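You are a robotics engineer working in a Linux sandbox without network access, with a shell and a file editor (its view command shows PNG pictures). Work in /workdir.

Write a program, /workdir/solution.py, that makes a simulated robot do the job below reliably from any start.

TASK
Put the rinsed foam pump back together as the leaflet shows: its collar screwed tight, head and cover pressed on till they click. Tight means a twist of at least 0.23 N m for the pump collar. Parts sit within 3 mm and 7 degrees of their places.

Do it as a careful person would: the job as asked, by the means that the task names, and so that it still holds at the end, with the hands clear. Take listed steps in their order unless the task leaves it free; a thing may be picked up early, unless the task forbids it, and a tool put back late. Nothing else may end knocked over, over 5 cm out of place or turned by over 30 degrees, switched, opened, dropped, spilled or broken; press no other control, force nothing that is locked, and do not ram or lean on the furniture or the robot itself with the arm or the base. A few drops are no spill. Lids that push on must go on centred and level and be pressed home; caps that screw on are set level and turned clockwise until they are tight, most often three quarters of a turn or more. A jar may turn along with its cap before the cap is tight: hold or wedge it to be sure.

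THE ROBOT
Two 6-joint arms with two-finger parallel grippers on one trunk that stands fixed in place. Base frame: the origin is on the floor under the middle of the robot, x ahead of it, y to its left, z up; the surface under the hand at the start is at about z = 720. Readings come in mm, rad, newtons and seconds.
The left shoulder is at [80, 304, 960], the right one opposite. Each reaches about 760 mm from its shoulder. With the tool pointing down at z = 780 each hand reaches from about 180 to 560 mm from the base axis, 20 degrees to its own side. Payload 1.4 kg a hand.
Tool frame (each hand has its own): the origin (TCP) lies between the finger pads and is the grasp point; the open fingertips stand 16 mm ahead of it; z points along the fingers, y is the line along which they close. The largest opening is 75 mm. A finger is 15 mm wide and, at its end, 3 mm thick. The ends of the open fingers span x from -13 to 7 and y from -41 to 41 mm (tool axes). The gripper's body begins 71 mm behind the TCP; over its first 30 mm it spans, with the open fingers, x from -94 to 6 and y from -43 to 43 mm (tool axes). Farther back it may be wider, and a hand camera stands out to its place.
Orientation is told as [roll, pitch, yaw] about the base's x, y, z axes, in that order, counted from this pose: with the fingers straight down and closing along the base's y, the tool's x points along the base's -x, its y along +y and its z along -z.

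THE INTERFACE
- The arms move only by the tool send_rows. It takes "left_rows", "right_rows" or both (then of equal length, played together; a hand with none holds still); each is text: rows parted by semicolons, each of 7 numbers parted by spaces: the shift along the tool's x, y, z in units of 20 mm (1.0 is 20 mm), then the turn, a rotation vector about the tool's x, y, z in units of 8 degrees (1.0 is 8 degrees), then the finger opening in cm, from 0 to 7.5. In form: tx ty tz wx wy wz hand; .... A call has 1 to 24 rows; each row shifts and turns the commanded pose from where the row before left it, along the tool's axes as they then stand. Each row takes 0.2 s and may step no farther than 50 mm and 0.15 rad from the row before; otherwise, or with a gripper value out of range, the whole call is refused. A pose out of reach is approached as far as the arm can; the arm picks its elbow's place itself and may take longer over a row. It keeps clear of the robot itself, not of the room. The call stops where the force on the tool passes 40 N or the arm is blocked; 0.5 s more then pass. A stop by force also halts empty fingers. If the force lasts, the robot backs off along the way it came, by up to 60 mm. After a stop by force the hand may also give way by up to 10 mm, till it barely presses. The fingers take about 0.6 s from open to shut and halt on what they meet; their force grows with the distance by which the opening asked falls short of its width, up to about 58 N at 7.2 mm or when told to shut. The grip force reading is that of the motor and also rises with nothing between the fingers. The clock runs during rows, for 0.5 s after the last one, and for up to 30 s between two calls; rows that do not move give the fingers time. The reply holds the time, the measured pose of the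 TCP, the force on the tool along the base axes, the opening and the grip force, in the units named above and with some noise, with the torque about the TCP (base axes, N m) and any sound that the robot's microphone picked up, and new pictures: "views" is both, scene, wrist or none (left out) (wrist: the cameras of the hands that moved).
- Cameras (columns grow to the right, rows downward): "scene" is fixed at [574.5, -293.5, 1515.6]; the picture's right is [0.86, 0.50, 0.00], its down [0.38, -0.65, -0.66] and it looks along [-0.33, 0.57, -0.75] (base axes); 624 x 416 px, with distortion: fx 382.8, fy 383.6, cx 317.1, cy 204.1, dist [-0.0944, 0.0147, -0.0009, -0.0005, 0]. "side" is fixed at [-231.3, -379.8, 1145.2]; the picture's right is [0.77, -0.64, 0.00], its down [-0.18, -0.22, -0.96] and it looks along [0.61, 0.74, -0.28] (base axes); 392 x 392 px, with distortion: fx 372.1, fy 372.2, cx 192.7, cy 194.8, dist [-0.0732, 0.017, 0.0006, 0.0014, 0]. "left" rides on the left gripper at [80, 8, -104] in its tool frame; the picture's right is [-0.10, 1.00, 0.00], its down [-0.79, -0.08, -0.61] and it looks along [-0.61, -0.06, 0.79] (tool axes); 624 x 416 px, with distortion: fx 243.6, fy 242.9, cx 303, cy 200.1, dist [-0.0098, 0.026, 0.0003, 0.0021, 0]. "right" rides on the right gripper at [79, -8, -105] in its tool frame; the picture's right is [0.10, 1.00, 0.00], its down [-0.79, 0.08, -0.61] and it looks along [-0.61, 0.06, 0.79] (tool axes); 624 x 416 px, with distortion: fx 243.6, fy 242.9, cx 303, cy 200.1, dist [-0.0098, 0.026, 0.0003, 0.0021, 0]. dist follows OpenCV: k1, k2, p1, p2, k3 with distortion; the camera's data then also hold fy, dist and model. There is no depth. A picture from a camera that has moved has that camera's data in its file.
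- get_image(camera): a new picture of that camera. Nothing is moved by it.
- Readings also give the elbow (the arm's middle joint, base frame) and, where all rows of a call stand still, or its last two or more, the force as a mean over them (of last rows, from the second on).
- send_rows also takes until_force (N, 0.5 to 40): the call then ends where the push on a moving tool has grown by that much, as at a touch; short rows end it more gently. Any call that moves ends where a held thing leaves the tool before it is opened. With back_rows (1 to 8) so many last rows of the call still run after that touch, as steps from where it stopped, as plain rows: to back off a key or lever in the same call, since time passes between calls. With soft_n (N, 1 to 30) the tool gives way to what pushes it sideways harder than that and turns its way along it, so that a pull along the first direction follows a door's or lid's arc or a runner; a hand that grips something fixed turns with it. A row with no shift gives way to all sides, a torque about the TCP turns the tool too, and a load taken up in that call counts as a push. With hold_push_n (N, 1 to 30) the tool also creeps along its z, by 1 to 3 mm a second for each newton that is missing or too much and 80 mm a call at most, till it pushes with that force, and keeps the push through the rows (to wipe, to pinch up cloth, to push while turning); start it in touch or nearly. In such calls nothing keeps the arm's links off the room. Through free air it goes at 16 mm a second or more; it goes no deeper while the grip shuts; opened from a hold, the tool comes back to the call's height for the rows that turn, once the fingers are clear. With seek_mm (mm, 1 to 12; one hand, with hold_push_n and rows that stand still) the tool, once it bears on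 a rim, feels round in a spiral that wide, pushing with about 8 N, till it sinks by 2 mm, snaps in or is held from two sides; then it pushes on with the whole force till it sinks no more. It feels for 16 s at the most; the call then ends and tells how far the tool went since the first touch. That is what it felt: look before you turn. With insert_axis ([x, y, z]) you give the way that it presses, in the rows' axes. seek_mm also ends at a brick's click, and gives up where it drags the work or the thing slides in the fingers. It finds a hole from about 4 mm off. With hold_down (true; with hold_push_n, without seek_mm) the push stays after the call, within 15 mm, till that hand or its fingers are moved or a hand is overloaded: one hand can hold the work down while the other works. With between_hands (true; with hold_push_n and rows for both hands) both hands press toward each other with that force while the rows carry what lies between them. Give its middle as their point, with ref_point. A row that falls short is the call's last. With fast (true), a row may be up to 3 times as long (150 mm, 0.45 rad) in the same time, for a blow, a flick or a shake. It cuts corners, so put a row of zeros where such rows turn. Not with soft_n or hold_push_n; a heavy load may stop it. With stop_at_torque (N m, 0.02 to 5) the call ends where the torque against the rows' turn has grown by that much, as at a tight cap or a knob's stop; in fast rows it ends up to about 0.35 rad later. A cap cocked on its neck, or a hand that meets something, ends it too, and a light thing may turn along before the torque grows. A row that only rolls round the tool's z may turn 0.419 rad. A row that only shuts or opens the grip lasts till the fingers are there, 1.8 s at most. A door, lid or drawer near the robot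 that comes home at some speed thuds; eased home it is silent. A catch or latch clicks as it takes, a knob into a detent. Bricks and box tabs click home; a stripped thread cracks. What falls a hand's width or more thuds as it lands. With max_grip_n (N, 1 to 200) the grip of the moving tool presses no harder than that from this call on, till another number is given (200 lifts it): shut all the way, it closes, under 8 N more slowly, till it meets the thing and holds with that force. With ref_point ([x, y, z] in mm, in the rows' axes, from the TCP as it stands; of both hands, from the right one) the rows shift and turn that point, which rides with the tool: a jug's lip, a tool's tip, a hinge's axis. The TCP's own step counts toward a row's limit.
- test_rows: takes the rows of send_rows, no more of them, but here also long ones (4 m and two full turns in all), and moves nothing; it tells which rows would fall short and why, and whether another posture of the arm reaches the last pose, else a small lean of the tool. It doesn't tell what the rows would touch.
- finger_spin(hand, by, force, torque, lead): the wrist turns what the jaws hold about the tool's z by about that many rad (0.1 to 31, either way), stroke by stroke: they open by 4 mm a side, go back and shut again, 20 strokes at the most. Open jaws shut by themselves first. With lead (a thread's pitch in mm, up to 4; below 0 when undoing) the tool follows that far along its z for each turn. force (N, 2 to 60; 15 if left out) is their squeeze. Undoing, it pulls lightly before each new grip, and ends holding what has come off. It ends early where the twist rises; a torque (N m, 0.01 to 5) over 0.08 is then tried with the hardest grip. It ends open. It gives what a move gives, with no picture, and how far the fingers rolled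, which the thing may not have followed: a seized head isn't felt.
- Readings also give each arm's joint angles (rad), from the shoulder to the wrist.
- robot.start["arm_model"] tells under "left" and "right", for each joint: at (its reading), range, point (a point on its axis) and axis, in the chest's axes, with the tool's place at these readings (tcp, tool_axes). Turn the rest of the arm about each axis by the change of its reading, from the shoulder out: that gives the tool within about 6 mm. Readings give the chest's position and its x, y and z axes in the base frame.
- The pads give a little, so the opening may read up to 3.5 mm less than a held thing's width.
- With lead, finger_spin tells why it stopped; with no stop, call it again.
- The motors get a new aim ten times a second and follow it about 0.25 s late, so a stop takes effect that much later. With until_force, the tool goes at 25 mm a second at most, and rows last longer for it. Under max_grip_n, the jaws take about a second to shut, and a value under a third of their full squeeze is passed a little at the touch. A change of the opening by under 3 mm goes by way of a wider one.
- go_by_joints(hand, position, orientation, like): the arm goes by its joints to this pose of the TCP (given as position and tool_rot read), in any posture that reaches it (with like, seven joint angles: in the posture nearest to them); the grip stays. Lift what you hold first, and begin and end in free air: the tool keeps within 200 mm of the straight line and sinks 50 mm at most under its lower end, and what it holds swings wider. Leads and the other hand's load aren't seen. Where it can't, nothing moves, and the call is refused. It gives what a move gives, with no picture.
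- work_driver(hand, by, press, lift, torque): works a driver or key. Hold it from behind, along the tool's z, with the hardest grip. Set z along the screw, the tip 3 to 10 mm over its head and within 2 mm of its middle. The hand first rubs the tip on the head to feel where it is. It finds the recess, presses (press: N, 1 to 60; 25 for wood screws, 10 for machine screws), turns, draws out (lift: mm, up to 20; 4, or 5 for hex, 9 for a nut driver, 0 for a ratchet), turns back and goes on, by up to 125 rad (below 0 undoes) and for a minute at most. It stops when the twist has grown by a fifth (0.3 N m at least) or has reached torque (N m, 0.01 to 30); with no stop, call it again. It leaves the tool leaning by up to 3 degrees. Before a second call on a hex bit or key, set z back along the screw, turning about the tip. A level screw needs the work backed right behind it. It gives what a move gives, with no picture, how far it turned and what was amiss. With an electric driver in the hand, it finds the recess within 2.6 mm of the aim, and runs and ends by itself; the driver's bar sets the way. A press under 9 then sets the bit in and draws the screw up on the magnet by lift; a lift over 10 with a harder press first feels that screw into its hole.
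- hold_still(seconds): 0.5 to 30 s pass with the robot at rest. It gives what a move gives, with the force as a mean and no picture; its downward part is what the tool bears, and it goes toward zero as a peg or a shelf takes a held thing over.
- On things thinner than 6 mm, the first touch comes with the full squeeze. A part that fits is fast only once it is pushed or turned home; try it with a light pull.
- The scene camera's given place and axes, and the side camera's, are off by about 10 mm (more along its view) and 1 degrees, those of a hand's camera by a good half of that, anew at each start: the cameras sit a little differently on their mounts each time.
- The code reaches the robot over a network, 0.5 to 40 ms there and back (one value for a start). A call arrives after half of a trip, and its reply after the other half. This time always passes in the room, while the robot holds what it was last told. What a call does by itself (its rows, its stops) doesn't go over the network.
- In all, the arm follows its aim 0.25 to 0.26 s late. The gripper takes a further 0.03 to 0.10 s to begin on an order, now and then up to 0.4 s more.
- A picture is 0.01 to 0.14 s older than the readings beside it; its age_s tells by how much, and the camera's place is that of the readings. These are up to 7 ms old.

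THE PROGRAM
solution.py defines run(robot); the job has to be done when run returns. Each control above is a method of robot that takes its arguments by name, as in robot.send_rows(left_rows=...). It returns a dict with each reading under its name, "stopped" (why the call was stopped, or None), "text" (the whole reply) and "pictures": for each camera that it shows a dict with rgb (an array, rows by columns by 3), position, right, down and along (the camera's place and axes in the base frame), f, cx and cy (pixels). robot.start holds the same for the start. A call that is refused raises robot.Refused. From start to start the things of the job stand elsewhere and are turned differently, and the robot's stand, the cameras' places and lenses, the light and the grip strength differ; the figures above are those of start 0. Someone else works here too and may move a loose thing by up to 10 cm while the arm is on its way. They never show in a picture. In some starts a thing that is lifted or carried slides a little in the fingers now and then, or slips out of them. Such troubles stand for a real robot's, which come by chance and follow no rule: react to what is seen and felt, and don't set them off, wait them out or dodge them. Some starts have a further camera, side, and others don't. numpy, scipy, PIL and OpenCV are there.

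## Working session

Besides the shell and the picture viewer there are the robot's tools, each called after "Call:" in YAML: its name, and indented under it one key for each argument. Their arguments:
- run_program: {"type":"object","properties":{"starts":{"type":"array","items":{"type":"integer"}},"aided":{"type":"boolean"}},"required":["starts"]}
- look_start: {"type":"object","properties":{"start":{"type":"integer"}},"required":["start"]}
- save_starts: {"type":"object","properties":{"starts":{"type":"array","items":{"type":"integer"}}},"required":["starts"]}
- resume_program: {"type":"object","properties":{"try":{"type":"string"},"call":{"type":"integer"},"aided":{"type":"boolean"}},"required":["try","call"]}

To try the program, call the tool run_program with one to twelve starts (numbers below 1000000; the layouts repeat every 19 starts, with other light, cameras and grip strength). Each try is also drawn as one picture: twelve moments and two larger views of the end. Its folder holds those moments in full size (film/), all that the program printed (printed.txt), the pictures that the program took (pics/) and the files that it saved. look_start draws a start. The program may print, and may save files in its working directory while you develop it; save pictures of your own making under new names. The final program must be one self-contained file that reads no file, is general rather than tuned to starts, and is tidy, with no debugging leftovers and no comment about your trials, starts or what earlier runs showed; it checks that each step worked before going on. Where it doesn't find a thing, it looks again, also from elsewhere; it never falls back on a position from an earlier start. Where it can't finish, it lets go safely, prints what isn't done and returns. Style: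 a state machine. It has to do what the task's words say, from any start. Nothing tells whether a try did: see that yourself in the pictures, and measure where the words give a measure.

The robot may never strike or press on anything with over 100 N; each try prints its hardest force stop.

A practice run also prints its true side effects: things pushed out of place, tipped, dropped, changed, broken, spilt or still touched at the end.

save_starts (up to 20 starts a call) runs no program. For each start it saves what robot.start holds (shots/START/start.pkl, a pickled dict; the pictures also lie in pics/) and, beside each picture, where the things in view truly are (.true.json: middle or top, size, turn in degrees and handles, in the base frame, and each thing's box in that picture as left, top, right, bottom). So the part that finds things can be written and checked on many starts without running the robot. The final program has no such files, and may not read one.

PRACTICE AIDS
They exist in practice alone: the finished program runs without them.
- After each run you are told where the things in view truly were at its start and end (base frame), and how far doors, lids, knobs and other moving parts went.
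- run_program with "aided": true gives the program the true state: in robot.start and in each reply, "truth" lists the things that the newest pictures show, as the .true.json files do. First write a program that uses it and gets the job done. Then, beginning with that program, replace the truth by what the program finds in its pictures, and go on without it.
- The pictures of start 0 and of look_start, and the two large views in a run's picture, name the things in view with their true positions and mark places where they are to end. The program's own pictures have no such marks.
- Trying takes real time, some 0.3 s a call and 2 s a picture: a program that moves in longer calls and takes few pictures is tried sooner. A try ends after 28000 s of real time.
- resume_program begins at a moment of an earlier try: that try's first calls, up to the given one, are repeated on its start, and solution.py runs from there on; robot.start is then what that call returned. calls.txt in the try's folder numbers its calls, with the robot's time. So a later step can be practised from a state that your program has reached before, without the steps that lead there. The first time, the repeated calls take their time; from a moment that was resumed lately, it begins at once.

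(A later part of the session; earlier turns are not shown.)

```bash
cd /workdir; ls; wc -l dev/src/*.py; ls dev; ls runs | tail -12
```

```text
dev
pics
runs
shots
solution.py
start0
   190 dev/src/1_geometry.py
   169 dev/src/2_parts.py
   402 dev/src/3_vision.py
   301 dev/src/4_room.py
   244 dev/src/5_arm.py
   311 dev/src/6_plans.py
   849 dev/src/7_job.py
  2466 total
E.pkl
__pycache__
arm.py
base.py
both.sh
build.sh
cache.py
crop.py
devrun.py
drops.py
dumps.py
e1.py
ed.py
errfit.py
errfit2.py
errs.pkl
errs.py
exp_hold.py
fallback_042.py
final.py
fing.pkl
fingers.py
lg.sh
logrobot.py
mont.py
ov.py
phys.py
pics.py
pump.py
pump_old.py
reach.py
show.py
src
src_v1
src_v2
src_v3
src_v4
src_v5
src_v6
src_v7
src_v8
surveys
t1.py
t_al.py
t_body.py
t_body2.py
t_cage.py
t_cmp.py
t_cov.py
t_dry.py
t_dry2.py
t_fine.py
t_fine2.py
t_fine3.py
t_grip.py
t_head.py
t_hold.py
t_holder.py
t_hunt.py
t_loc.py
t_look.py
t_mc.py
t_mem.py
t_neck.py
t_ortho.py
t_pale.py
t_pick.py
t_plan.py
t_rot.py
t_scene.py
t_spr.py
t_spr2.py
t_study.py
t_survey.py
t_sv.py
t_sv2.py
t_tilt.py
t_top.py
t_v.py
truth.py
vis.py
wrapper.py
045_start66
045_start72
045_start73
045_start74
045_start75
046_start39
046_start41
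046_start45
046_start74
046_start76
046_start77
046_start78
```

```bash
cd /workdir; cat dev/src/7_job.py
```

```text
# ---------------------------------------------------------------- the job

# Survey poses: x, y, z, heading, lean and roll.
SURVEY = {
    "right": [(280, 20, 940, 0.2, 0, 0), (330, 30, 950, 0.9, 0.15, 0.3), (380, 130, 990, 1.1, 0.8, 0),
              (350, -50, 940, 1.9, 0, 0), (420, -50, 940, 0.4, 0.2, 0), (300, -120, 950, 0.7, 0.3, -0.3),
              (260, -100, 940, 0.1, -0.2, 0)],
    "left": [(290, 340, 950, 0, 0, 0), (400, 330, 930, 0.3, 0.1, 0), (420, 200, 930, -0.3, 0.15, 0),
             (330, 200, 930, 0.9, 0, 0), (240, 300, 930, -0.1, -0.25, 0.3), (350, 200, 930, -1.7, 0, 0),
             (400, 130, 980, -0.5, 0.6, 0), (340, 40, 950, -0.9, 0.2, -0.3), (260, 120, 930, -0.2, -0.2, 0)]}

# Slopes and lengths of sight lines for a closer look: those preferred, then those that will do.
FROM_NEAR = ((0.7, 1.0), (190, 240)), ((0.55, 1.0, 1.35), (250, 310))
FROM_AFAR = ((0.95, 1.2), (300, 350)), ((0.85, 1.1), (200, 250)), ((0.55, 0.75), (260, 320))
FROM_ABOVE = ((1.45,), (160, 190)), ((1.35, 1.45), (250, 310))


@dataclass
class Gate:
    """A height of a part's foot at which it can catch on a rim.

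    It would with what lies tip mm over its foot, unless that is centred to within so many mm. The
    part is measured against the rim while its foot is still lead mm higher.
    """
    level: float
    within: float = 0.45
    tip: float = 0.0
    lead: float = 5.0


@dataclass
class Joint:
    """How a part goes onto the pump. Heights are those of its foot over the table.

    Past its last gate, the part is guided: it may be let go up to slack mm over its seat.
    """
    receiver: Kind
    hover: float
    gates: tuple
    slack: float = 7.0
    snaps: bool = False


JOINTS = {BARREL: Joint(BOTTLE, 140, (Gate(36, 0.8, tip=82),)),
          SPRING: Joint(BARREL, 146, (Gate(126, 2.0),)),
          PIN: Joint(BARREL, 146, (Gate(98, 0.8, lead=33),)),
          PISTON: Joint(BARREL, 146, (Gate(126),)),
          COLLAR: Joint(PISTON, 172, (Gate(127.2, tip=20.5, lead=24),), slack=7.5),
          MESH: Joint(PISTON, 166, (Gate(147.7),)),
          HEAD: Joint(MESH, 176, (Gate(158),), slack=13, snaps=True),
          COVER: Joint(COLLAR, 184, (Gate(166.4, 1.5), Gate(130)), slack=13, snaps=True)}
ON_THREAD, THREAD = 112.0, 9.5
TIGHT, PRESS = 0.45, 13.0
MOST_SETBACKS = 40


class Job:
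    """The state machine: each state is a method that returns the next one."""

    def __init__(self, robot):
        self.link = Link(robot)
        self.room = Room(np.array(robot.start["chest position"], float))
        self.arms = [Arm(self.link, self.room, name) for name in ("left", "right")]
        self.arms[0].other, self.arms[1].other = self.arms[::-1]
        self.views = [View(robot.start["pictures"][arm.name], arm) for arm in self.arms]
        self.pump, self.on_bottle, self.last_seen = [], [BOTTLE], {}
        self.surveyed = self.unchecked = self.run_down = self.twisted = self.tight = False
        self.hand, self.goal, self.nozzle, self.hold, self.sights = self.arms[0], None, None, None, []
        self.setbacks, self.jams, self.presses, self.height_error = 0, 0, 0, 0.0

    def run(self):
        state = self.survey
        while state:
            try:
                state = state()
            except Setback as setback:
                print(f"setback: {setback}")
                self.setbacks += 1
                state = self.recover if self.setbacks < MOST_SETBACKS else self.give_up

    @property
    def kind(self):
        """The part whose turn it is."""
        return next((kind for kind in SEAT if kind not in self.pump), None)

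    @property
    def carrier(self):
        return next((arm for arm in self.arms if arm.load), None)

    @property
    def spot(self):
        """Where the pump stands, or last stood."""
        return (self.room.parts[BOTTLE].middle if BOTTLE in self.room.parts else self.last_seen[BOTTLE])[:2]

    def level(self, kind):
        """How high a part's foot should be over the table for now."""
        return ON_THREAD if kind is COLLAR and not self.run_down else SEAT[kind]

    def put_pump(self, xy):
        for kind in self.pump:
            self.room.parts[kind] = standing(kind, xy, self.level(kind))

    def over_pump(self, body):
        return bool(self.pump) and norm(body.middle[:2] - self.spot) < 30 and body.middle[2] > TABLE + 60

    def choose(self):
        """Decides on the next step of the leaflet."""
        self.room.clutter = 0.0
        if self.carrier and len(self.carrier.load) > 1:
            return self.free_bottle
        if self.pump and BOTTLE not in self.room.parts:
            return self.find_pump
        if self.carrier:
            return self.put_down if self.goal else self.insert if self.jams < 2 and self.carrier.load[0].kind is self.kind else self.set_aside
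        if self.unchecked:
            return self.check
        if COLLAR in self.pump and not self.tight:
            return self.check_collar if self.run_down else self.screw
        kind = self.kind
        if kind is None:
            return self.finish
        body = self.room.parts.get(kind) or self.hunt(kind)
        if kind is BOTTLE and body.upright and self.stands_well(body):
            return self.start_pump
        if (not body.upright or self.hemmed_in(body)) and not self.over_pump(body):
            seen, _ = self.study(body)
            if seen is None:
                self.lose(kind, "is not where it seemed to be")
            self.room.parts[kind] = seen
        return self.fetch

    # ------------------------------------------------------------ finding things

    def survey(self):
        """Looks over the table, calibrates the arms by what they saw, and maps the room."""
        views = self.views[:2]
        for arm in self.arms:
            arm.grip(0)
        for arm in self.arms[::-1]:
            arm.other.park()
            for *place, heading, lean, roll in SURVEY[arm.name]:
                arm.travel(np.array(place) + 8 * self.setbacks * UP, facing(heading + 0.1 * self.setbacks, lean, roll))
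                views += self.link.look(arm)
        bearings = agreeing([bearing(view, body) for view in views for body in coloured_parts(view)], 45)
        if len({kind for _, kind, _, _ in bearings} | {PIN}) < 3 or all(b[1] is not PIN for b in bearings):
            raise Setback("too few parts were seen")
        room = self.room
        room.parts = {kind: as_laid_out(kind, xy) for kind, xy in adjust(self.arms, bearings).items()}
        for view in views:
            view.place(np.zeros(3))
        room.blocks.update(holder=find_holder(views, room.parts[PIN]), leaflet=find_leaflet(views), wall=find_wall(views),
                           housings=find_housings(views, min(body.middle[1] for body in room.parts.values())))
        for kind in (BOTTLE, BARREL, COLLAR, PISTON, MESH, HEAD, COVER, SPRING):
            if kind not in room.parts and (body := search(views, room, kind, WORK_AREA)):
                room.parts[kind] = body
        self.views, self.surveyed = views, True
        return self.choose

    def look_at(self, target, kinds, earlier=(), ranges=None):
        """A picture of a place where some parts may be, from another side than the earlier ones."""
        options = []
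        for rises, distances in ranges or (FROM_AFAR if kinds in ((BOTTLE,), (COVER,)) else FROM_NEAR):
            for arm in (arm for arm in self.arms if not arm.load):
                merits, tcps, rots, sights = viewpoints(arm, target, rises, distances, kinds)
                for view in earlier:
                    if view.shows(target) and norm(target - view.eye) < distances[-1] + 90:
                        merits = merits - 3 * np.maximum(sights @ unit(target - view.eye) - 0.5, 0)
                if len(merits):
                    best = merits.argmax()
                    options.append((merits[best] - 0.3 * (arm is not self.hand), arm, tcps[best], rots[best]))
            if options:
                break
        else:
            return []
        _, arm, tcp, rot = max(options, key=lambda option: option[0])
        self.make_way(arm)
        arm.grip(75)
        arm.travel(tcp, rot)
        view, = self.link.look(arm)
        align(view, self.room.blocks["holder"], target)
        return [view]

    def make_way(self, arm):
        self.hand = arm
        arm.other.park()

    def find(self, views, kind, region, expected=None):
        top = COLLAR if COLLAR in self.pump else BARREL
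        return (kind is BOTTLE and top in self.pump and search_neck(views, top, self.level(top), region)
                or search(views, self.room, kind, region, expected))

    def study(self, body, follow=True):
        """Looks at a part closely from two sides and finds it anew in those pictures, or where it has gone meanwhile."""
        views, level = [], TABLE + 100 if body.kind in self.pump and body.upright else max(body.middle[2], TABLE + 12)
        for _ in range(2):
            views += self.look_at(np.r_[body.middle[:2], level], (body.kind,), views)
        seen = self.find(views, body.kind, around(body.middle, 40 + body.kind.height / 2), body.middle)
        trace("study", views, body, seen)
        moved = follow and not seen and self.find(views[-1:], body.kind, around(body.middle, 130))
        return self.study(moved, False) if moved else (seen, views)

    def hunt(self, kind):
        """Looks for a part where it is likeliest and has been looked for least, till it is found."""
        (x0, y0), (x1, y1) = WORK_AREA
        places = grid(np.arange(x0 + 10, x1, 20), np.arange(y0 + 10, y1, 20), [TABLE + 14])
        places = places[[self.room.is_free(place, kind) for place in places]]
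        near = self.last_seen.get(kind)
        hope = np.ones(len(places)) if near is None else 0.03 + np.exp(-(norm(places[:, :2] - near[:2]) / 110) ** 2)
        views, counted = [], self.views if near is None else []
        self.room.clutter = max([kind.height if kind.stands else 2 * kind.radius]
                                + [SEAT[part] + part.height for part in self.pump if kind is BOTTLE])
        for _ in range(16):
            for view in counted:
                seen = view.shows(places) & (norm(places - view.eye) < 380) & self.room.in_sight(view.eye, places)
                hope[seen] *= 0.3
            target = places[((cdist(places, places) < 50) @ hope * hope).argmax()]
            counted = self.look_at(target, (kind,), views)
            views += counted
            hope[norm(places - target) < 30] *= 0.5
            region = around(target, 170)
            body = (self.find(counted, kind, region) or self.find(views, kind, region)) if counted else None
            trace("hunt", views, kind, target, body)
            if body:
                seen, counted = self.study(body)
                if seen:
                    self.room.parts[kind], self.room.clutter = seen, 0.0
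                    return seen
                views = list(counted)
                self.room.missed.append((kind, body.middle))
        self.setbacks += MOST_SETBACKS // 4
        self.unchecked, self.room.missed = kind is not BOTTLE, []
        raise Setback(f"the {kind.name} is nowhere to be seen")

    def lose(self, kind, why, doubt=True):
        """Forgets where a part is. One that was to be taken off the pump again is looked for there first."""
        self.unchecked |= self.over_pump(self.room.parts[kind])
        self.last_seen[kind], self.nozzle = self.room.parts.pop(kind).middle, None
        self.room.missed += [(kind, self.last_seen[kind])] * doubt
        raise Setback(f"the {kind.name} {why}")

    def find_pump(self):
        """Looks for the pump. If it has fallen over, only what the collar holds is still on it."""
        for kind in self.pump:
            self.room.parts.pop(kind, None)
        bottle = self.hunt(BOTTLE)
        if bottle.upright:
            self.put_pump(bottle.middle)
            self.tight &= MESH in self.pump or self.stands_well(bottle)
            self.twisted &= self.tight
            return self.choose
        self.on_bottle, self.pump, self.unchecked = self.pump if self.run_down else [BOTTLE], [], False
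        return self.set_aside if self.carrier else self.choose

    def outside(self):
        """The parts of the pump that can be seen from outside."""
        hidden = [SPRING, PIN] + [BARREL] * (COLLAR in self.pump) + [PISTON, MESH] * (HEAD in self.pump)
        return [self.room.parts[kind] for kind in self.pump if kind not in hidden]

    def sight_pump(self, view):
        """Finds the pump anew in a picture of the hand that is over it."""
        pump = self.outside()
        (moved,), (merit,) = likeliest([sightings(view, pump, pump, 18)], [(1,)], [(8, 8, 2)])
        trace("seen", view, pump[-1].moved(moved), pump[-1], merit)
        if merit < 0.6:
            self.lose(BOTTLE, "is not where it was")
        self.put_pump(self.spot + moved[:2])

    def compare(self, arm, extra, spread, reach):
        """The pump's outside and one more body, measured by both cameras, at the places that this arm reckons with.

        The pump may be reach mm off, and the other body by about spread (in x, y, z and rad). Unless
        the arm holds that body, it is taken to sit on the pump.
        """
        views = own, side = self.link.look(arm, arm.other)
        side.place(arm.other.offset)
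        side.mask()
        pump, tied = [body for body in self.outside() if body.kind is not extra.kind], not arm.load
        sighted = [sightings(view, group, pump + [extra], reach + 5) for view in views for group in (pump, [extra])]
        (moved, slid, off), merits = likeliest(
            sighted, [(1, 0, 0), (tied, 1, 0), (1, 0, -1), (tied, 1, -1)],
            [(reach / 2, reach / 2, 3), np.maximum(spread[:3], 1.5), [reach / 2] * 3])
        trace("merits", merits, moved, slid, off)
        if merits[0] + merits[2] < 0.5:
            self.lose(BOTTLE, "is not where it was")
        lift = moved[2] * UP
        for view, shift in ((own, -lift), (side, side.shift + off - lift)):
            view.place(shift)
            view.mask()
        bodies = [replace(body, middle=body.middle + moved - lift) for body in pump]
        bodies += [replace(extra, middle=extra.middle + tied * moved + slid - lift)]
        bodies = fit(views, bodies, [(1, 1, 0.5, 0.003)] * len(pump) + [spread], views, (3.5, 3, 2, 1.5, 1.5))
        bodies = {body.kind: body.moved(-own.shift) for body in bodies}
        trace("compare", own, side, bodies)
        arm.other.offset = side.shift - own.shift
        self.put_pump(np.mean([bodies[body.kind].middle[:2] for body in pump], 0))
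        self.height_error, self.sights = own.shift[2], views
        return bodies

    def inspect(self, kind):
        """A part of the pump as it is seen to sit, and how far that is over its seat."""
        mouth = np.r_[self.spot, TABLE + SEAT[kind] + kind.height / 2]
        if not self.hand.faces(mouth):
            self.look_at(mouth, SEAT)
< truncated lines 304-520 >
...loor, passing the gate only when centred. False where it catches."""
        tries = stalls = 0
        while stalls < 4:
            miss = origin + (gate.level + gate.tip) * UP - arm.held()[0].at(gate.tip)
            if miss[2] > gate.level - floor:
                return True
            sink = 1.8
            if miss[2] < -0.2 and norm(miss[:2]) > gate.within and tries < 8:
                sink, tries = np.clip(-miss[2] - 1.2, -0.5, sink), tries + (miss[2] > -2.5)
            before = arm.pose()[0][2]
            arm.nudge(np.r_[0.8 * miss[:2], -sink])
            stalls = stalls + 1 if sink > 1.5 and before - arm.pose()[0][2] < 0.7 else max(stalls - 1, 0)
            trace("steer", miss, sink, arm.read("ft_force")[2])
            if arm.read("ft_force")[2] > 9:
                break
        return False

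    def seat(self, arm, origin, rot, foot, slack):
        """Takes the held part from its last gate down to foot. False where it jams over slack mm above that."""
        kind = arm.load[0].kind
        if foot > self.level(kind) + 3:
            self.carry(arm, origin, rot, foot + 4)
            self.steer(arm, origin, Gate(foot + 1), foot + 1)
            return True
        tcp = origin + self.level(kind) * UP - rot @ arm.load[0].at(0)
        self.link.snaps = self.presses = 0
        return self.lower(arm, tcp, rot, *((PRESS, 16) if JOINTS[kind].snaps else (5, 2))) < slack

    def insert(self):
        """Centres the held part on the pump and lowers it in."""
        arm = self.hand = self.carrier
        kind, joint, seat = self.kind, JOINTS[self.kind], self.level(self.kind)
        mouth = np.r_[self.spot, TABLE + SEAT[joint.receiver] + joint.receiver.height]
        (last, rot), watch = plan_insertion(arm, standing(kind, self.spot, seat), joint.hover - seat, mouth)
        foot = (last + rot @ arm.load[0].at(0))[2] - TABLE
        if not self.over_pump(arm.held()[0]):
            arm.other.park()
        arm.travel(last + (joint.hover - foot) * UP, rot)
        arm.other.grip(75)
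        arm.other.travel(*watch)
        origin, rot = self.aim(arm, 13)
        if angle_between(arm.held()[0].axis, UP) > 0.08 or kind is BARREL:
            self.carry(arm, origin, rot, joint.hover - 8)
            origin, rot = self.aim(arm, 6)
        for gate in joint.gates:
            for attempt in range(6):
                self.carry(arm, origin, rot, gate.level + gate.lead)
                origin, rot = self.aim(arm, 4)
                if gate.lead > 8:
                    self.carry(arm, origin, rot, max(gate.level, foot) + 6)
                probe = min(1.6 * gate.within, 1.4) * about(2, 2.4 * attempt)[:, 0] * (attempt > 1)
                if (self.steer(arm, origin + probe, gate, max(gate.level - 2.5, foot))
                        and (gate is not joint.gates[-1] or self.seat(arm, origin, rot, foot, joint.slack + 1.5 * attempt))):
                    break
                trace("caught")
            else:
                raise Setback(f"the {kind.name} does not go in")
        self.room.parts[kind], self.unchecked = standing(kind, self.spot, seat), True
        arm.error[11] += 0.7 * self.height_error
        self.release(arm)
        return self.check

    def check(self):
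        """Sees whether the part just let go sits as it should."""
        kind, joint = self.kind, JOINTS[self.kind]
        self.room.parts[kind] = standing(kind, self.spot, self.level(kind))
        if kind in (SPRING, PIN):
            seen, high = self.peer(kind), 0.0
            askew = seen and norm(seen.middle[:2] - self.spot) > 4.5
        else:
            seen, high = self.inspect(kind)
            seen = seen if seen.score > (0.53 if kind.clear else 0.35) else None
            askew = seen and angle_between(seen.axis, UP) > 0.09
        if seen and joint.snaps and (high > 2 or not self.link.snaps) and self.presses < 3:
            return self.press
        self.unchecked = False
        if not seen:
            self.room.parts[kind] = standing(kind, self.spot)
            self.lose(kind, "is not on the pump")
        if askew or high > 2 + self.level(kind) - SEAT[kind]:
            sunk = kind.radius_at(0, 5) < joint.receiver.width_at(joint.receiver.height) / 2
            self.room.parts[kind] = replace(seen, floor=TABLE + sunk * (SEAT[joint.receiver] + joint.receiver.height))
            raise Setback(f"the {kind.name} is not seated")
        self.pump.append(kind)
        self.put_pump(self.spot)
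        self.link.snaps = self.presses = 0
        for arm in self.arms:
            arm.barred = []
        return self.choose

    def press(self):
        """Pushes the head or the cover home with the shut fingertips."""
        arm, kind = self.arms[0], self.kind
        self.presses += 1
        self.make_way(arm)
        rot = facing(np.median(stroke_range(arm, self.spot)))
        top = TABLE + SEAT[kind] + kind.height + FINGERTIP
        arm.grip(75)
        arm.travel(np.r_[self.spot, top + 25], rot)
        self.sight_pump(*self.link.look(arm))
        arm.grip(0, 20)
        arm.line(np.r_[self.spot, top + 16], rot, step=5)
        self.lower(arm, np.r_[self.spot, top], rot, PRESS + 2 * self.presses, 18)
        arm.line(np.r_[self.spot, top + 25], rot, step=10)
        arm.grip(75)
        return self.check

    # ------------------------------------------------------------ the collar

    def grip_collar(self, arm, yaw, squeeze, lean=0.0):
        tcp, rot = collar_poses(self.spot, yaw, 0, lean)
        arm.grip(72)
        arm.travel(tcp - 40 * rot[:, 2], rot)
        self.sight_pump(*self.link.look(arm))
        tcp, rot = collar_poses(self.spot, yaw, 0, lean)
        if not arm.line(tcp, rot, step=8, until_force=12):
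            raise Setback("a finger met the pump")
        arm.settle(tcp, rot)
        self.pinch_round(arm, COLLAR, squeeze)

    @staticmethod
    def pinch_round(arm, kind, squeeze):
        arm.grip(0, squeeze)
        trace("gap", arm.gap, 2 * kind.radius)
        if not -7.5 < arm.gap - 2 * kind.radius < 4:
            raise Setback(f"the {kind.name} is not between the fingers")

    def spin(self, angle, push):
        """Turns the collar, clockwise for an angle over 0, stroke by stroke with the pump pressed on the table."""
        arm = self.arms[0]
        self.make_way(arm)
        left = abs(angle)
        while left > 0:
            yaws = stroke_range(arm, self.spot)[::int(np.sign(angle))][:6 + int(left / 0.07)]
            if len(yaws) < 6:
                raise Setback("there is no room to turn the collar")
            self.grip_collar(arm, yaws[0], COLLAR.squeeze)
            for part in np.array_split(yaws[2::2], max(1, len(yaws) // 14)):
                tcp = arm.pose()[0]
                tcps = np.linspace(tcp, np.r_[self.spot, tcp[2]], len(part) + 1)[1:]
                arm.play(*forward(arm.base, arm.solve(tcps, facing(part)))[:2], hold_push_n=push)
                trace("spun", arm.pose()[0] - np.r_[self.spot, TABLE], arm.read("ft_force"), arm.read("ft_torque")[2])
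            self.put_pump(arm.pose()[0])
            self.release(arm, 40)
            left -= abs(yaws[0] - yaws[-1])

    def screw(self):
        """Runs the collar down its thread while the bottle stands on the table."""
        self.spin(THREAD + 1.5, 8)
        self.run_down = True
        self.put_pump(self.spot)
        return self.check_collar

    def check_collar(self):
        """Sees whether the collar has come all the way down, before and after it is twisted tight."""
        if self.inspect(COLLAR)[1] > 1.3:
            return self.unscrew
        self.tight = self.twisted
        return self.choose if self.tight else self.lift_pump

    def unscrew(self):
        """Turns a collar that has gone on askew off its thread, to be set on afresh."""
        self.spin(-THREAD, 2)
        self.run_down = self.twisted = False
        self.put_pump(self.spot)
        self.pump.remove(COLLAR)
        raise Setback("the collar went on askew")

    def lift_pump(self):
        """Lifts the pump by its collar, to where the other hand has room to hold the bottle."""
        arm = self.arms[0]
        self.make_way(arm)
        _, self.hold = _, hold = plan_hold(arm, self.spot)
        if hold is None:
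            raise Setback("there is no room to hold the bottle")
        self.grip_collar(arm, hold.first_yaw, 58, hold.lean)
        self.last_seen[BOTTLE] = self.room.parts[BOTTLE].middle
        arm.take([self.room.parts.pop(kind) for kind in self.pump[::-1]])
        tcp, rot = arm.pose()
        arm.line(tcp + hold.lift * UP, rot, step=12)
        arm.travel(*collar_poses(hold.xy, hold.yaw, hold.lift, hold.lean))
        return self.hold_bottle

    def hold_bottle(self):
        arm, hold = self.carrier, self.hold
        holder, pump = arm.other, [body for body in arm.held() if body.kind in (COLLAR, BOTTLE)]
        holder.grip(75)
        holder.travel(pump[-1].at(HOLD_HEIGHT) - HOLD_APPROACH * hold.rot[:, 2], hold.rot)
        view, = self.link.look(holder)
        (moved,), (merit,) = likeliest([sightings(view, pump, pump, 18)], [(1,)], [(6, 6, 6)])
        trace("hold", view, pump[-1].moved(moved), pump[-1], merit)
        if merit < 0.3:
            raise Setback("the bottle is not seen under the hand")
        tcp = pump[-1].at(HOLD_HEIGHT) + moved - 4 * hold.rot[:, 2]
        if not holder.line(tcp, hold.rot, step=8, until_force=12):
            raise Setback("a finger met the bottle")
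        holder.settle(tcp, hold.rot)
        self.pinch_round(holder, BOTTLE, 50)
        return self.tighten

    def tighten(self):
        """Twists the collar against the held bottle till both hands feel that it is tight."""
        arm = self.carrier
        holder = arm.other
        (tcp, rot), (origin, axes) = arm.pose(), holder.pose()
        start = (tcp - origin) @ axes
        for _ in range(12):
            rest, turned = arm.read("ft_torque")[2] - holder.read("ft_torque")[2], 0.0
            while turned < HOLD_TURN and not self.twisted:
                arm.twist(-0.03)
                turned += 0.03
                twist = (arm.read("ft_torque")[2] - holder.read("ft_torque")[2] - rest) / 2
                trace("twist", twist, arm, holder)
                self.twisted = twist > TIGHT
            if self.twisted:
                arm.twist(0.1)
                return self.free_bottle
            arm.grip(62)
            for _ in range(4):
                arm.twist(turned / 4)
            origin, axes = holder.pose()
            arm.settle(origin + axes @ start, rot)
            trace("regrip", origin + axes @ start - tcp, arm.pose()[0] - tcp)
            self.pinch_round(arm, COLLAR, 58)
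        raise Setback("the collar does not get tight")

    def free_bottle(self):
        """Lets go of the bottle, so that the pump can be stood back on the table."""
        arm = self.hand = self.carrier
        holder = arm.other
        arm.grip(0, 58)
        holder.grip(75)
        tcp, rot = holder.pose()
        if norm((tcp - arm.held()[-1].middle)[:2]) < HOLD_APPROACH - 10:
            holder.line(tcp - HOLD_APPROACH * rot[:, 2], rot, step=10)
        holder.park()
        return self.set_aside

    # ------------------------------------------------------------ the end, and mishaps

    def recover(self):
        """Notes what has been dropped and draws the hands clear of whatever they were at."""
        arm = self.carrier
        if arm and len(arm.load) > 1 and arm.holds():
            return self.free_bottle
        fallen = arm.held()[-1] if arm and not arm.holds() else None
        if fallen:
            self.last_seen[fallen.kind], arm.load = fallen.middle, []
            self.unchecked = fallen.kind is self.kind and self.over_pump(fallen)
        for arm in self.arms:
            tcp, rot = arm.pose()
            free = arm.clearance(np.array([arm.joints(), arm.solve(tcp - 45 * rot[:, 2], rot)]))
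            if arm.load:
                self.jams += 1
                self.lift(arm)
            elif (arm is self.hand and tcp[2] < TABLE + 190 or free[0] < 15) and free[1] > min(free[0], 0):
                arm.grip(arm.gap + 14)
                arm.line(tcp - 45 * rot[:, 2], rot, step=8)
        return self.choose if self.surveyed else self.survey

    def park(self):
        for arm in self.arms:
            arm.park()

    def finish(self):
        self.park()
        print("The pump is assembled.")

    def stow(self):
        if self.carrier and self.carrier.holds():
            self.free_bottle()
            self.set_aside()
            self.put_down()

    def let_go(self):
        """Lowers what is still held straight down till it rests, and opens the fingers."""
        if arm := self.carrier:
            tcp, rot = arm.pose()
            if arm.holds():
                self.lower(arm, tcp + (TABLE - arm.held()[-1].balls()[:, 2].min()) * UP, rot, 3, 5)
            self.release(arm)

    def give_up(self):
        """Sets down what is held, parks the hands, and says what is left."""
        self.room.clutter = 0.0
        for step in (self.stow, self.stow, self.stow, self.let_go, self.park):
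            try:
                step()
            except Setback as setback:
                print(f"setback: {setback}")
        left = [f"the {kind.name} is not fitted" for kind in SEAT if kind not in self.pump]
        print("Not done:", "; ".join(left + ["the collar is not tight"] * (not self.tight)) or "the hands are not parked")


def centred(body, height):
    """A part in tool axes once the fingers have closed on it: it lies in their middle plane."""
    pinch = body.at(height) * [1, 0, 1]
    axis = unit(body.axis * [1, 0, 1])
    return Body(body.kind, pinch - axis * (height - body.kind.height / 2), axis)


def find_nozzle(view, head):
    ways = about(2, circle(36))[:, :, 0]
    dark = sum(sample(view.channel(HEAD.tint, 0.7), view.project(head.at(h) + 18 * ways)) for h in (24, 27))
    return ways[np.argmax(dark + np.roll(dark, 1) + np.roll(dark, -1))]


def find_in_bore(view, barrel, kind):
    """How far off the barrel's axis the spring or the pin is seen in its blue bore, or None."""
    places = grid(span(12, 0.5), span(12, 0.5), [0])
    points = barrel.at(SEAT[SPRING] + SPRING.height - SEAT[BARREL]) + places
    keep = (norm(places) < 12) & view.shows(points) & ~view.covered(points, barrel)
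    red, _, blue = (sample(plane, view.project(points[keep])) for plane in cv2.split(view.rgb))
    warmth = red / (blue + 0.02)
    found = warmth > (2.6 if kind is PIN else 1.55) * np.median(np.r_[warmth, 0.46])
    trace("bore", found.sum() / 4, keep.sum() / 4)
    if found.sum() < 40:
        return None
    off = places[keep][found].mean(0)
    spoke = norm(places[keep] - off)
    hollow = red[(spoke > 3) & (spoke < 5)].mean() > 1.1 * red[spoke < 2].mean()
    return off if kind is PIN or hollow or norm(off) > 4.5 else None


def trace(*what):
    pass


def run(robot):
    Job(robot).run()
```

```bash
cd /workdir; sed -n 300,525p dev/src/7_job.py
```

```text
        """A part of the pump as it is seen to sit, and how far that is over its seat."""
        mouth = np.r_[self.spot, TABLE + SEAT[kind] + kind.height / 2]
        if not self.hand.faces(mouth):
            self.look_at(mouth, SEAT)
        arm = self.hand
        if not arm.other.faces(mouth) or arm.other.gap < 70:
            tcp, rot = arm.pose()
            _, watch = plan_watch(arm, mouth, np.zeros(1), tcp[None, None], rot[None])
            arm.other.grip(75)
            arm.other.travel(*watch)
        seen = self.compare(arm, standing(kind, self.spot, self.level(kind)), (1, 1, 3, 0.03), 12)[kind]
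        if seen.score < 0.65 and not kind.clear:
            shift = self.sights[0].shift
            pump = [body.moved(shift) for body in self.outside() if body.kind is not kind]
            leaning = search_askew(self.sights, standing(kind, self.spot, self.level(kind)).moved(shift), pump)
            leaning = self.compare(arm, leaning.moved(-shift), (2, 2, 3, 0.15), 6)[kind]
            seen = leaning if leaning.score > max(seen.score + 0.15, 0.5) else seen
        seen.middle = seen.middle + self.height_error * UP
        trace("check", seen)
        return seen, seen.at(0)[2] - TABLE - SEAT[kind]

    def peer(self, kind):
        """The spring or the pin as it is seen to sit in the barrel from above, or None."""
        views = self.look_at(np.r_[self.spot, TABLE + 126], SEAT, ranges=FROM_ABOVE)
        if not views:
            raise Setback("there is no way to look into the barrel")
        self.sight_pump(views[0])
        body = standing(kind, self.spot, SEAT[kind])
        off = find_in_bore(views[0], refine(views, replace(self.room.parts[BARREL], floor=TABLE + 118)), kind)
        trace("peer", views[0], body, off)
        return None if off is None else replace(body, middle=body.middle + off)

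    # ------------------------------------------------------------ fetching a part

    def hemmed_in(self, body):
        """Whether something taller stands right beside a part on the table."""
        return self.room.distance(body.at(body.kind.height + 25), (*SEAT, "table")) < 20

    def stands_well(self, bottle):
        xy = bottle.middle[:2]
        return (spot_merit(self.room, BOTTLE, xy[None])[0] > min(next(free_spots(self.room, BOTTLE, 1))[0] - 0.8, 0.5)
                and len(stroke_range(self.arms[0], xy)) > 35)

    def start_pump(self):
        self.pump = list(self.on_bottle)
        self.put_pump(self.spot)
        return self.choose

    def fetch(self):
        """Picks the next part in a grip that leads to its seat or, failing that, to a better place."""
        kind = self.kind
        body, merit, grip, seat, rise = self.room.parts[kind], -np.inf, None, None, 60
        if kind is not BOTTLE:
            seat, rise = standing(kind, self.spot, SEAT[kind]), JOINTS[kind].hover - SEAT[kind]
            merit, grip, _ = best_grip(self.arms, body, [kind.pinch], [(0, seat)], rise, self.nozzle)
        self.goal = None
        pinches = kind.pinches[kind is BOTTLE and self.run_down:]
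        for goals in waysides(self.arms[0], body, seat, rise) if merit < 1.5 else ():
            _, other, self.goal = best_grip(self.arms, body, pinches, goals, 60, self.nozzle)
            if grip := other or grip:
                break
        if grip is None:
            self.lose(kind, "cannot be gripped where it seems to be", doubt=False)
        trace("grip", grip, self.goal)
        self.pick(grip)
        return self.choose

    def sight_part(self, grip, level, reach):
        """The part that a hand is about to take, found anew, or placed by the cage that hides it."""
        view, = self.link.look(grip.arm)
        kind = grip.body.kind
        body = replace(grip.body, middle=np.r_[self.room.parts[kind].middle[:2], level])
        align(view, self.room.blocks["holder"], body.middle)
        if self.room.in_sight(view.eye, body.at(grip.pinch), SEAT):
            body = locate(view, body, reach)
            trace("pick", view, body, self.room.parts[kind])
            if body.score < (0.38 if kind.pale else 0.25):
                self.lose(kind, "is not where it was")
            self.room.parts[kind] = body
        if kind is HEAD and body.upright and self.nozzle is None:
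            self.nozzle = find_nozzle(view, body)
            trace("nozzle", self.nozzle)
            if abs(self.nozzle @ grip.rot[:, 1]) > 0.5:
                raise Setback("the head's nozzle would be between the fingers")
        return body.moved(-view.shift)

    def pick(self, grip):
        arm, kind, planned = grip.arm, grip.body.kind, grip.body.middle
        self.make_way(arm)
        arm.grip(grip.opening)
        first, *stops = grip.approach()
        arm.travel(grip.tcp + grip.rot @ first, grip.rot)
        for stop in (*stops, np.zeros(3)):
            seen = self.sight_part(grip, planned[2], 16 if stop.any() else 7)
            if norm(seen.middle - planned) > 14:
                raise Setback(f"the {kind.name} has moved")
            grip = grip.on(seen)
            tcp = grip.tcp + grip.rot @ stop
            if not arm.line(tcp, grip.rot, step=8, until_force=12):
                arm.barred.append(arm.solve(grip.tcp, grip.rot))
                raise Setback(f"a finger met something at the {kind.name}")
            arm.settle(tcp, grip.rot, 0.7)
        out = np.zeros(3) if self.over_pump(seen) else way_out(self.room, self.room.parts[kind])
        arm.grip(0, kind.squeeze)
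        trace("gap", arm.gap, grip.width)
        if not (max(grip.width - 4.5, 1) < arm.gap < grip.width + (10 if kind is HEAD else 5)):
            arm.grip(grip.opening)
            self.lose(kind, "is not between the fingers")
        del self.room.parts[kind]
        arm.take([grip.gripped])
        arm.load, self.nozzle, self.jams = [centred(arm.load[0], grip.pinch)], None, 0
        if out.any():
            arm.line(arm.pose()[0] + out, grip.rot, step=6)
        self.lift(arm, 50)

    def lift(self, arm, least=0):
        """Raises what a hand holds off the table or out of the pump."""
        (tcp, rot), body = arm.pose(), arm.held()[0]
        wanted = JOINTS[body.kind].hover if body.kind in JOINTS and self.over_pump(body) else 45
        rise = max(least, TABLE + wanted - body.balls()[:, 2].min())
        if rise > 3:
            arm.line(tcp + rise * UP, rot, step=12)

    @staticmethod
    def lower(arm, tcp, rot, push, beyond):
        """Goes straight down to tcp and up to beyond mm farther, till it pushes with push newtons.

        The push is judged both by the force reading and by how far the soft arm falls short. Gives
        how far over tcp it ended.
        """
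        rest, short = arm.read("ft_force")[2], 0.0
        while (over := (arm.pose()[0] - tcp)[2]) > 0.7 - beyond and arm.read("ft_force")[2] - rest + 1.2 * short < 2 * push:
            goal = max(over - np.clip(over - 7, 3, 9), -beyond)
            arm.line(tcp + goal * UP, rot, step=5)
            short = max(short + (arm.pose()[0] - tcp)[2] - goal - 0.3, 0)
            trace("steer", np.r_[0, 0, tcp[2] - arm.pose()[0][2]] + [short, 0, 0], 0, arm.read("ft_force")[2] - rest)
        if short > 2:
            arm.nudge(short * UP)
        return over

    @staticmethod
    def release(arm, back=45):
        """Opens the fingers and draws them clear."""
        arm.load = []
        arm.grip(arm.gap + (7 if arm.gap < 14 else 14))
        tcp, rot = arm.pose()
        ways = np.array([unit(UP - rot[:, 2]), UP])
        away = ways[np.minimum(arm.clearance(arm.solve(tcp + back * ways, np.array([rot, rot])), without=SEAT), 8).argmax()]
        arm.line(tcp + 14 * away, rot, step=5)
        arm.line(tcp + back * away, rot)

    def set_aside(self):
        """Chooses a place on the table for the held part or pump."""
        arm = self.carrier
        load = arm.load[-1]
        goals = []
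        for count, places in enumerate(resting_places(self.room, load.kind), 1):
            goals += [(merit + placings(arm, load, arm.gap, goal, 60)[0].max(), goal)
                      for merit, goal in places if goal.upright or len(arm.load) == 1]
            merit, self.goal = max(goals, key=lambda option: option[0], default=(-np.inf, None))
            if count >= 4 and merit > -np.inf:
                return self.put_down
        raise Setback(f"there is no place for the {load.kind.name}")

    def put_down(self):
        """Sets the held part or pump on the table."""
        arm, goal = self.carrier, self.goal
        merits, tcps, rots = placings(arm, arm.load[-1], arm.gap, goal, 60)
        merits -= 0.2 * np.abs(arm.solve(tcps, rots) - arm.joints()).max(1)
        if merits.max() == -np.inf:
            self.setbacks += 1
            return self.set_aside if self.setbacks < MOST_SETBACKS else self.give_up
        tcp, rot = tcps[merits.argmax()], rots[merits.argmax()]
        self.make_way(arm)
        arm.travel(tcp + 50 * UP, rot)
        arm.line(tcp + 16 * UP, rot, step=10)
        self.lower(arm, tcp, rot, 3, 14)
        if len(arm.load) > 1:
            self.put_pump(arm.held()[0].middle)
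            self.release(arm)
            return self.choose
        self.room.parts[goal.kind] = replace(goal, middle=np.r_[arm.held()[0].middle[:2], goal.middle[2]])
        self.release(arm)
        view, = self.link.look(arm)
        seen = locate(view, self.room.parts[goal.kind], 12)
        trace("seen", view, seen, goal)
        if seen.score < (0.38 if goal.kind.pale else 0.25):
            self.lose(goal.kind, "did not stay as it was put")
        self.room.parts[goal.kind] = seen
        return self.start_pump if goal.kind is BOTTLE and goal.upright else self.choose

    # ------------------------------------------------------------ putting it together

    def aim(self, arm, reach):
        """Measures the held part against the pump. Gives the point of the table under the receiving
        mouth, and the tool axes that hold the part upright."""
        kind = arm.load[0].kind
        bodies = self.compare(arm, arm.held()[0], (2.5, 2.5, 2.5, 0.04), reach)
        held, receiver = bodies[kind], bodies[JOINTS[kind].receiver]
        trace("aim", held, receiver, bodies)
        if held.score < 0.25:
            raise Setback(f"the {kind.name} is not seen in the fingers")
        arm.take([held])
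        if receiver.score < 0.2 and receiver.kind is self.pump[-1] and len(self.pump) > 1 and reach > 6:
            self.pump.pop()
            self.unchecked = True
            raise Setback(f"the {receiver.kind.name} is no longer seated")
        top = receiver.kind.height
        return receiver.at(top) - (SEAT[receiver.kind] + top) * UP, swing_onto(held.axis, UP) @ arm.pose()[1]

    @staticmethod
    def carry(arm, origin, rot, level):
        """Brings the held part's foot to level over origin."""
        tcp = origin + level * UP - rot @ arm.load[0].at(0)
        if not arm.line(tcp, rot, step=8, until_force=12):
            raise Setback(f"the {arm.load[0].kind.name} met something")
        arm.settle(tcp, rot, 1.5)

    @staticmethod
    def steer(arm, origin, gate, floor):
        """Edges the held part down to floor, passing the gate only when centred. False where it catches."""
        tries = stalls = 0
        while stalls < 4:
            miss = origin + (gate.level + gate.tip) * UP - arm.held()[0].at(gate.tip)
            if miss[2] > gate.level - floor:
                return True
```

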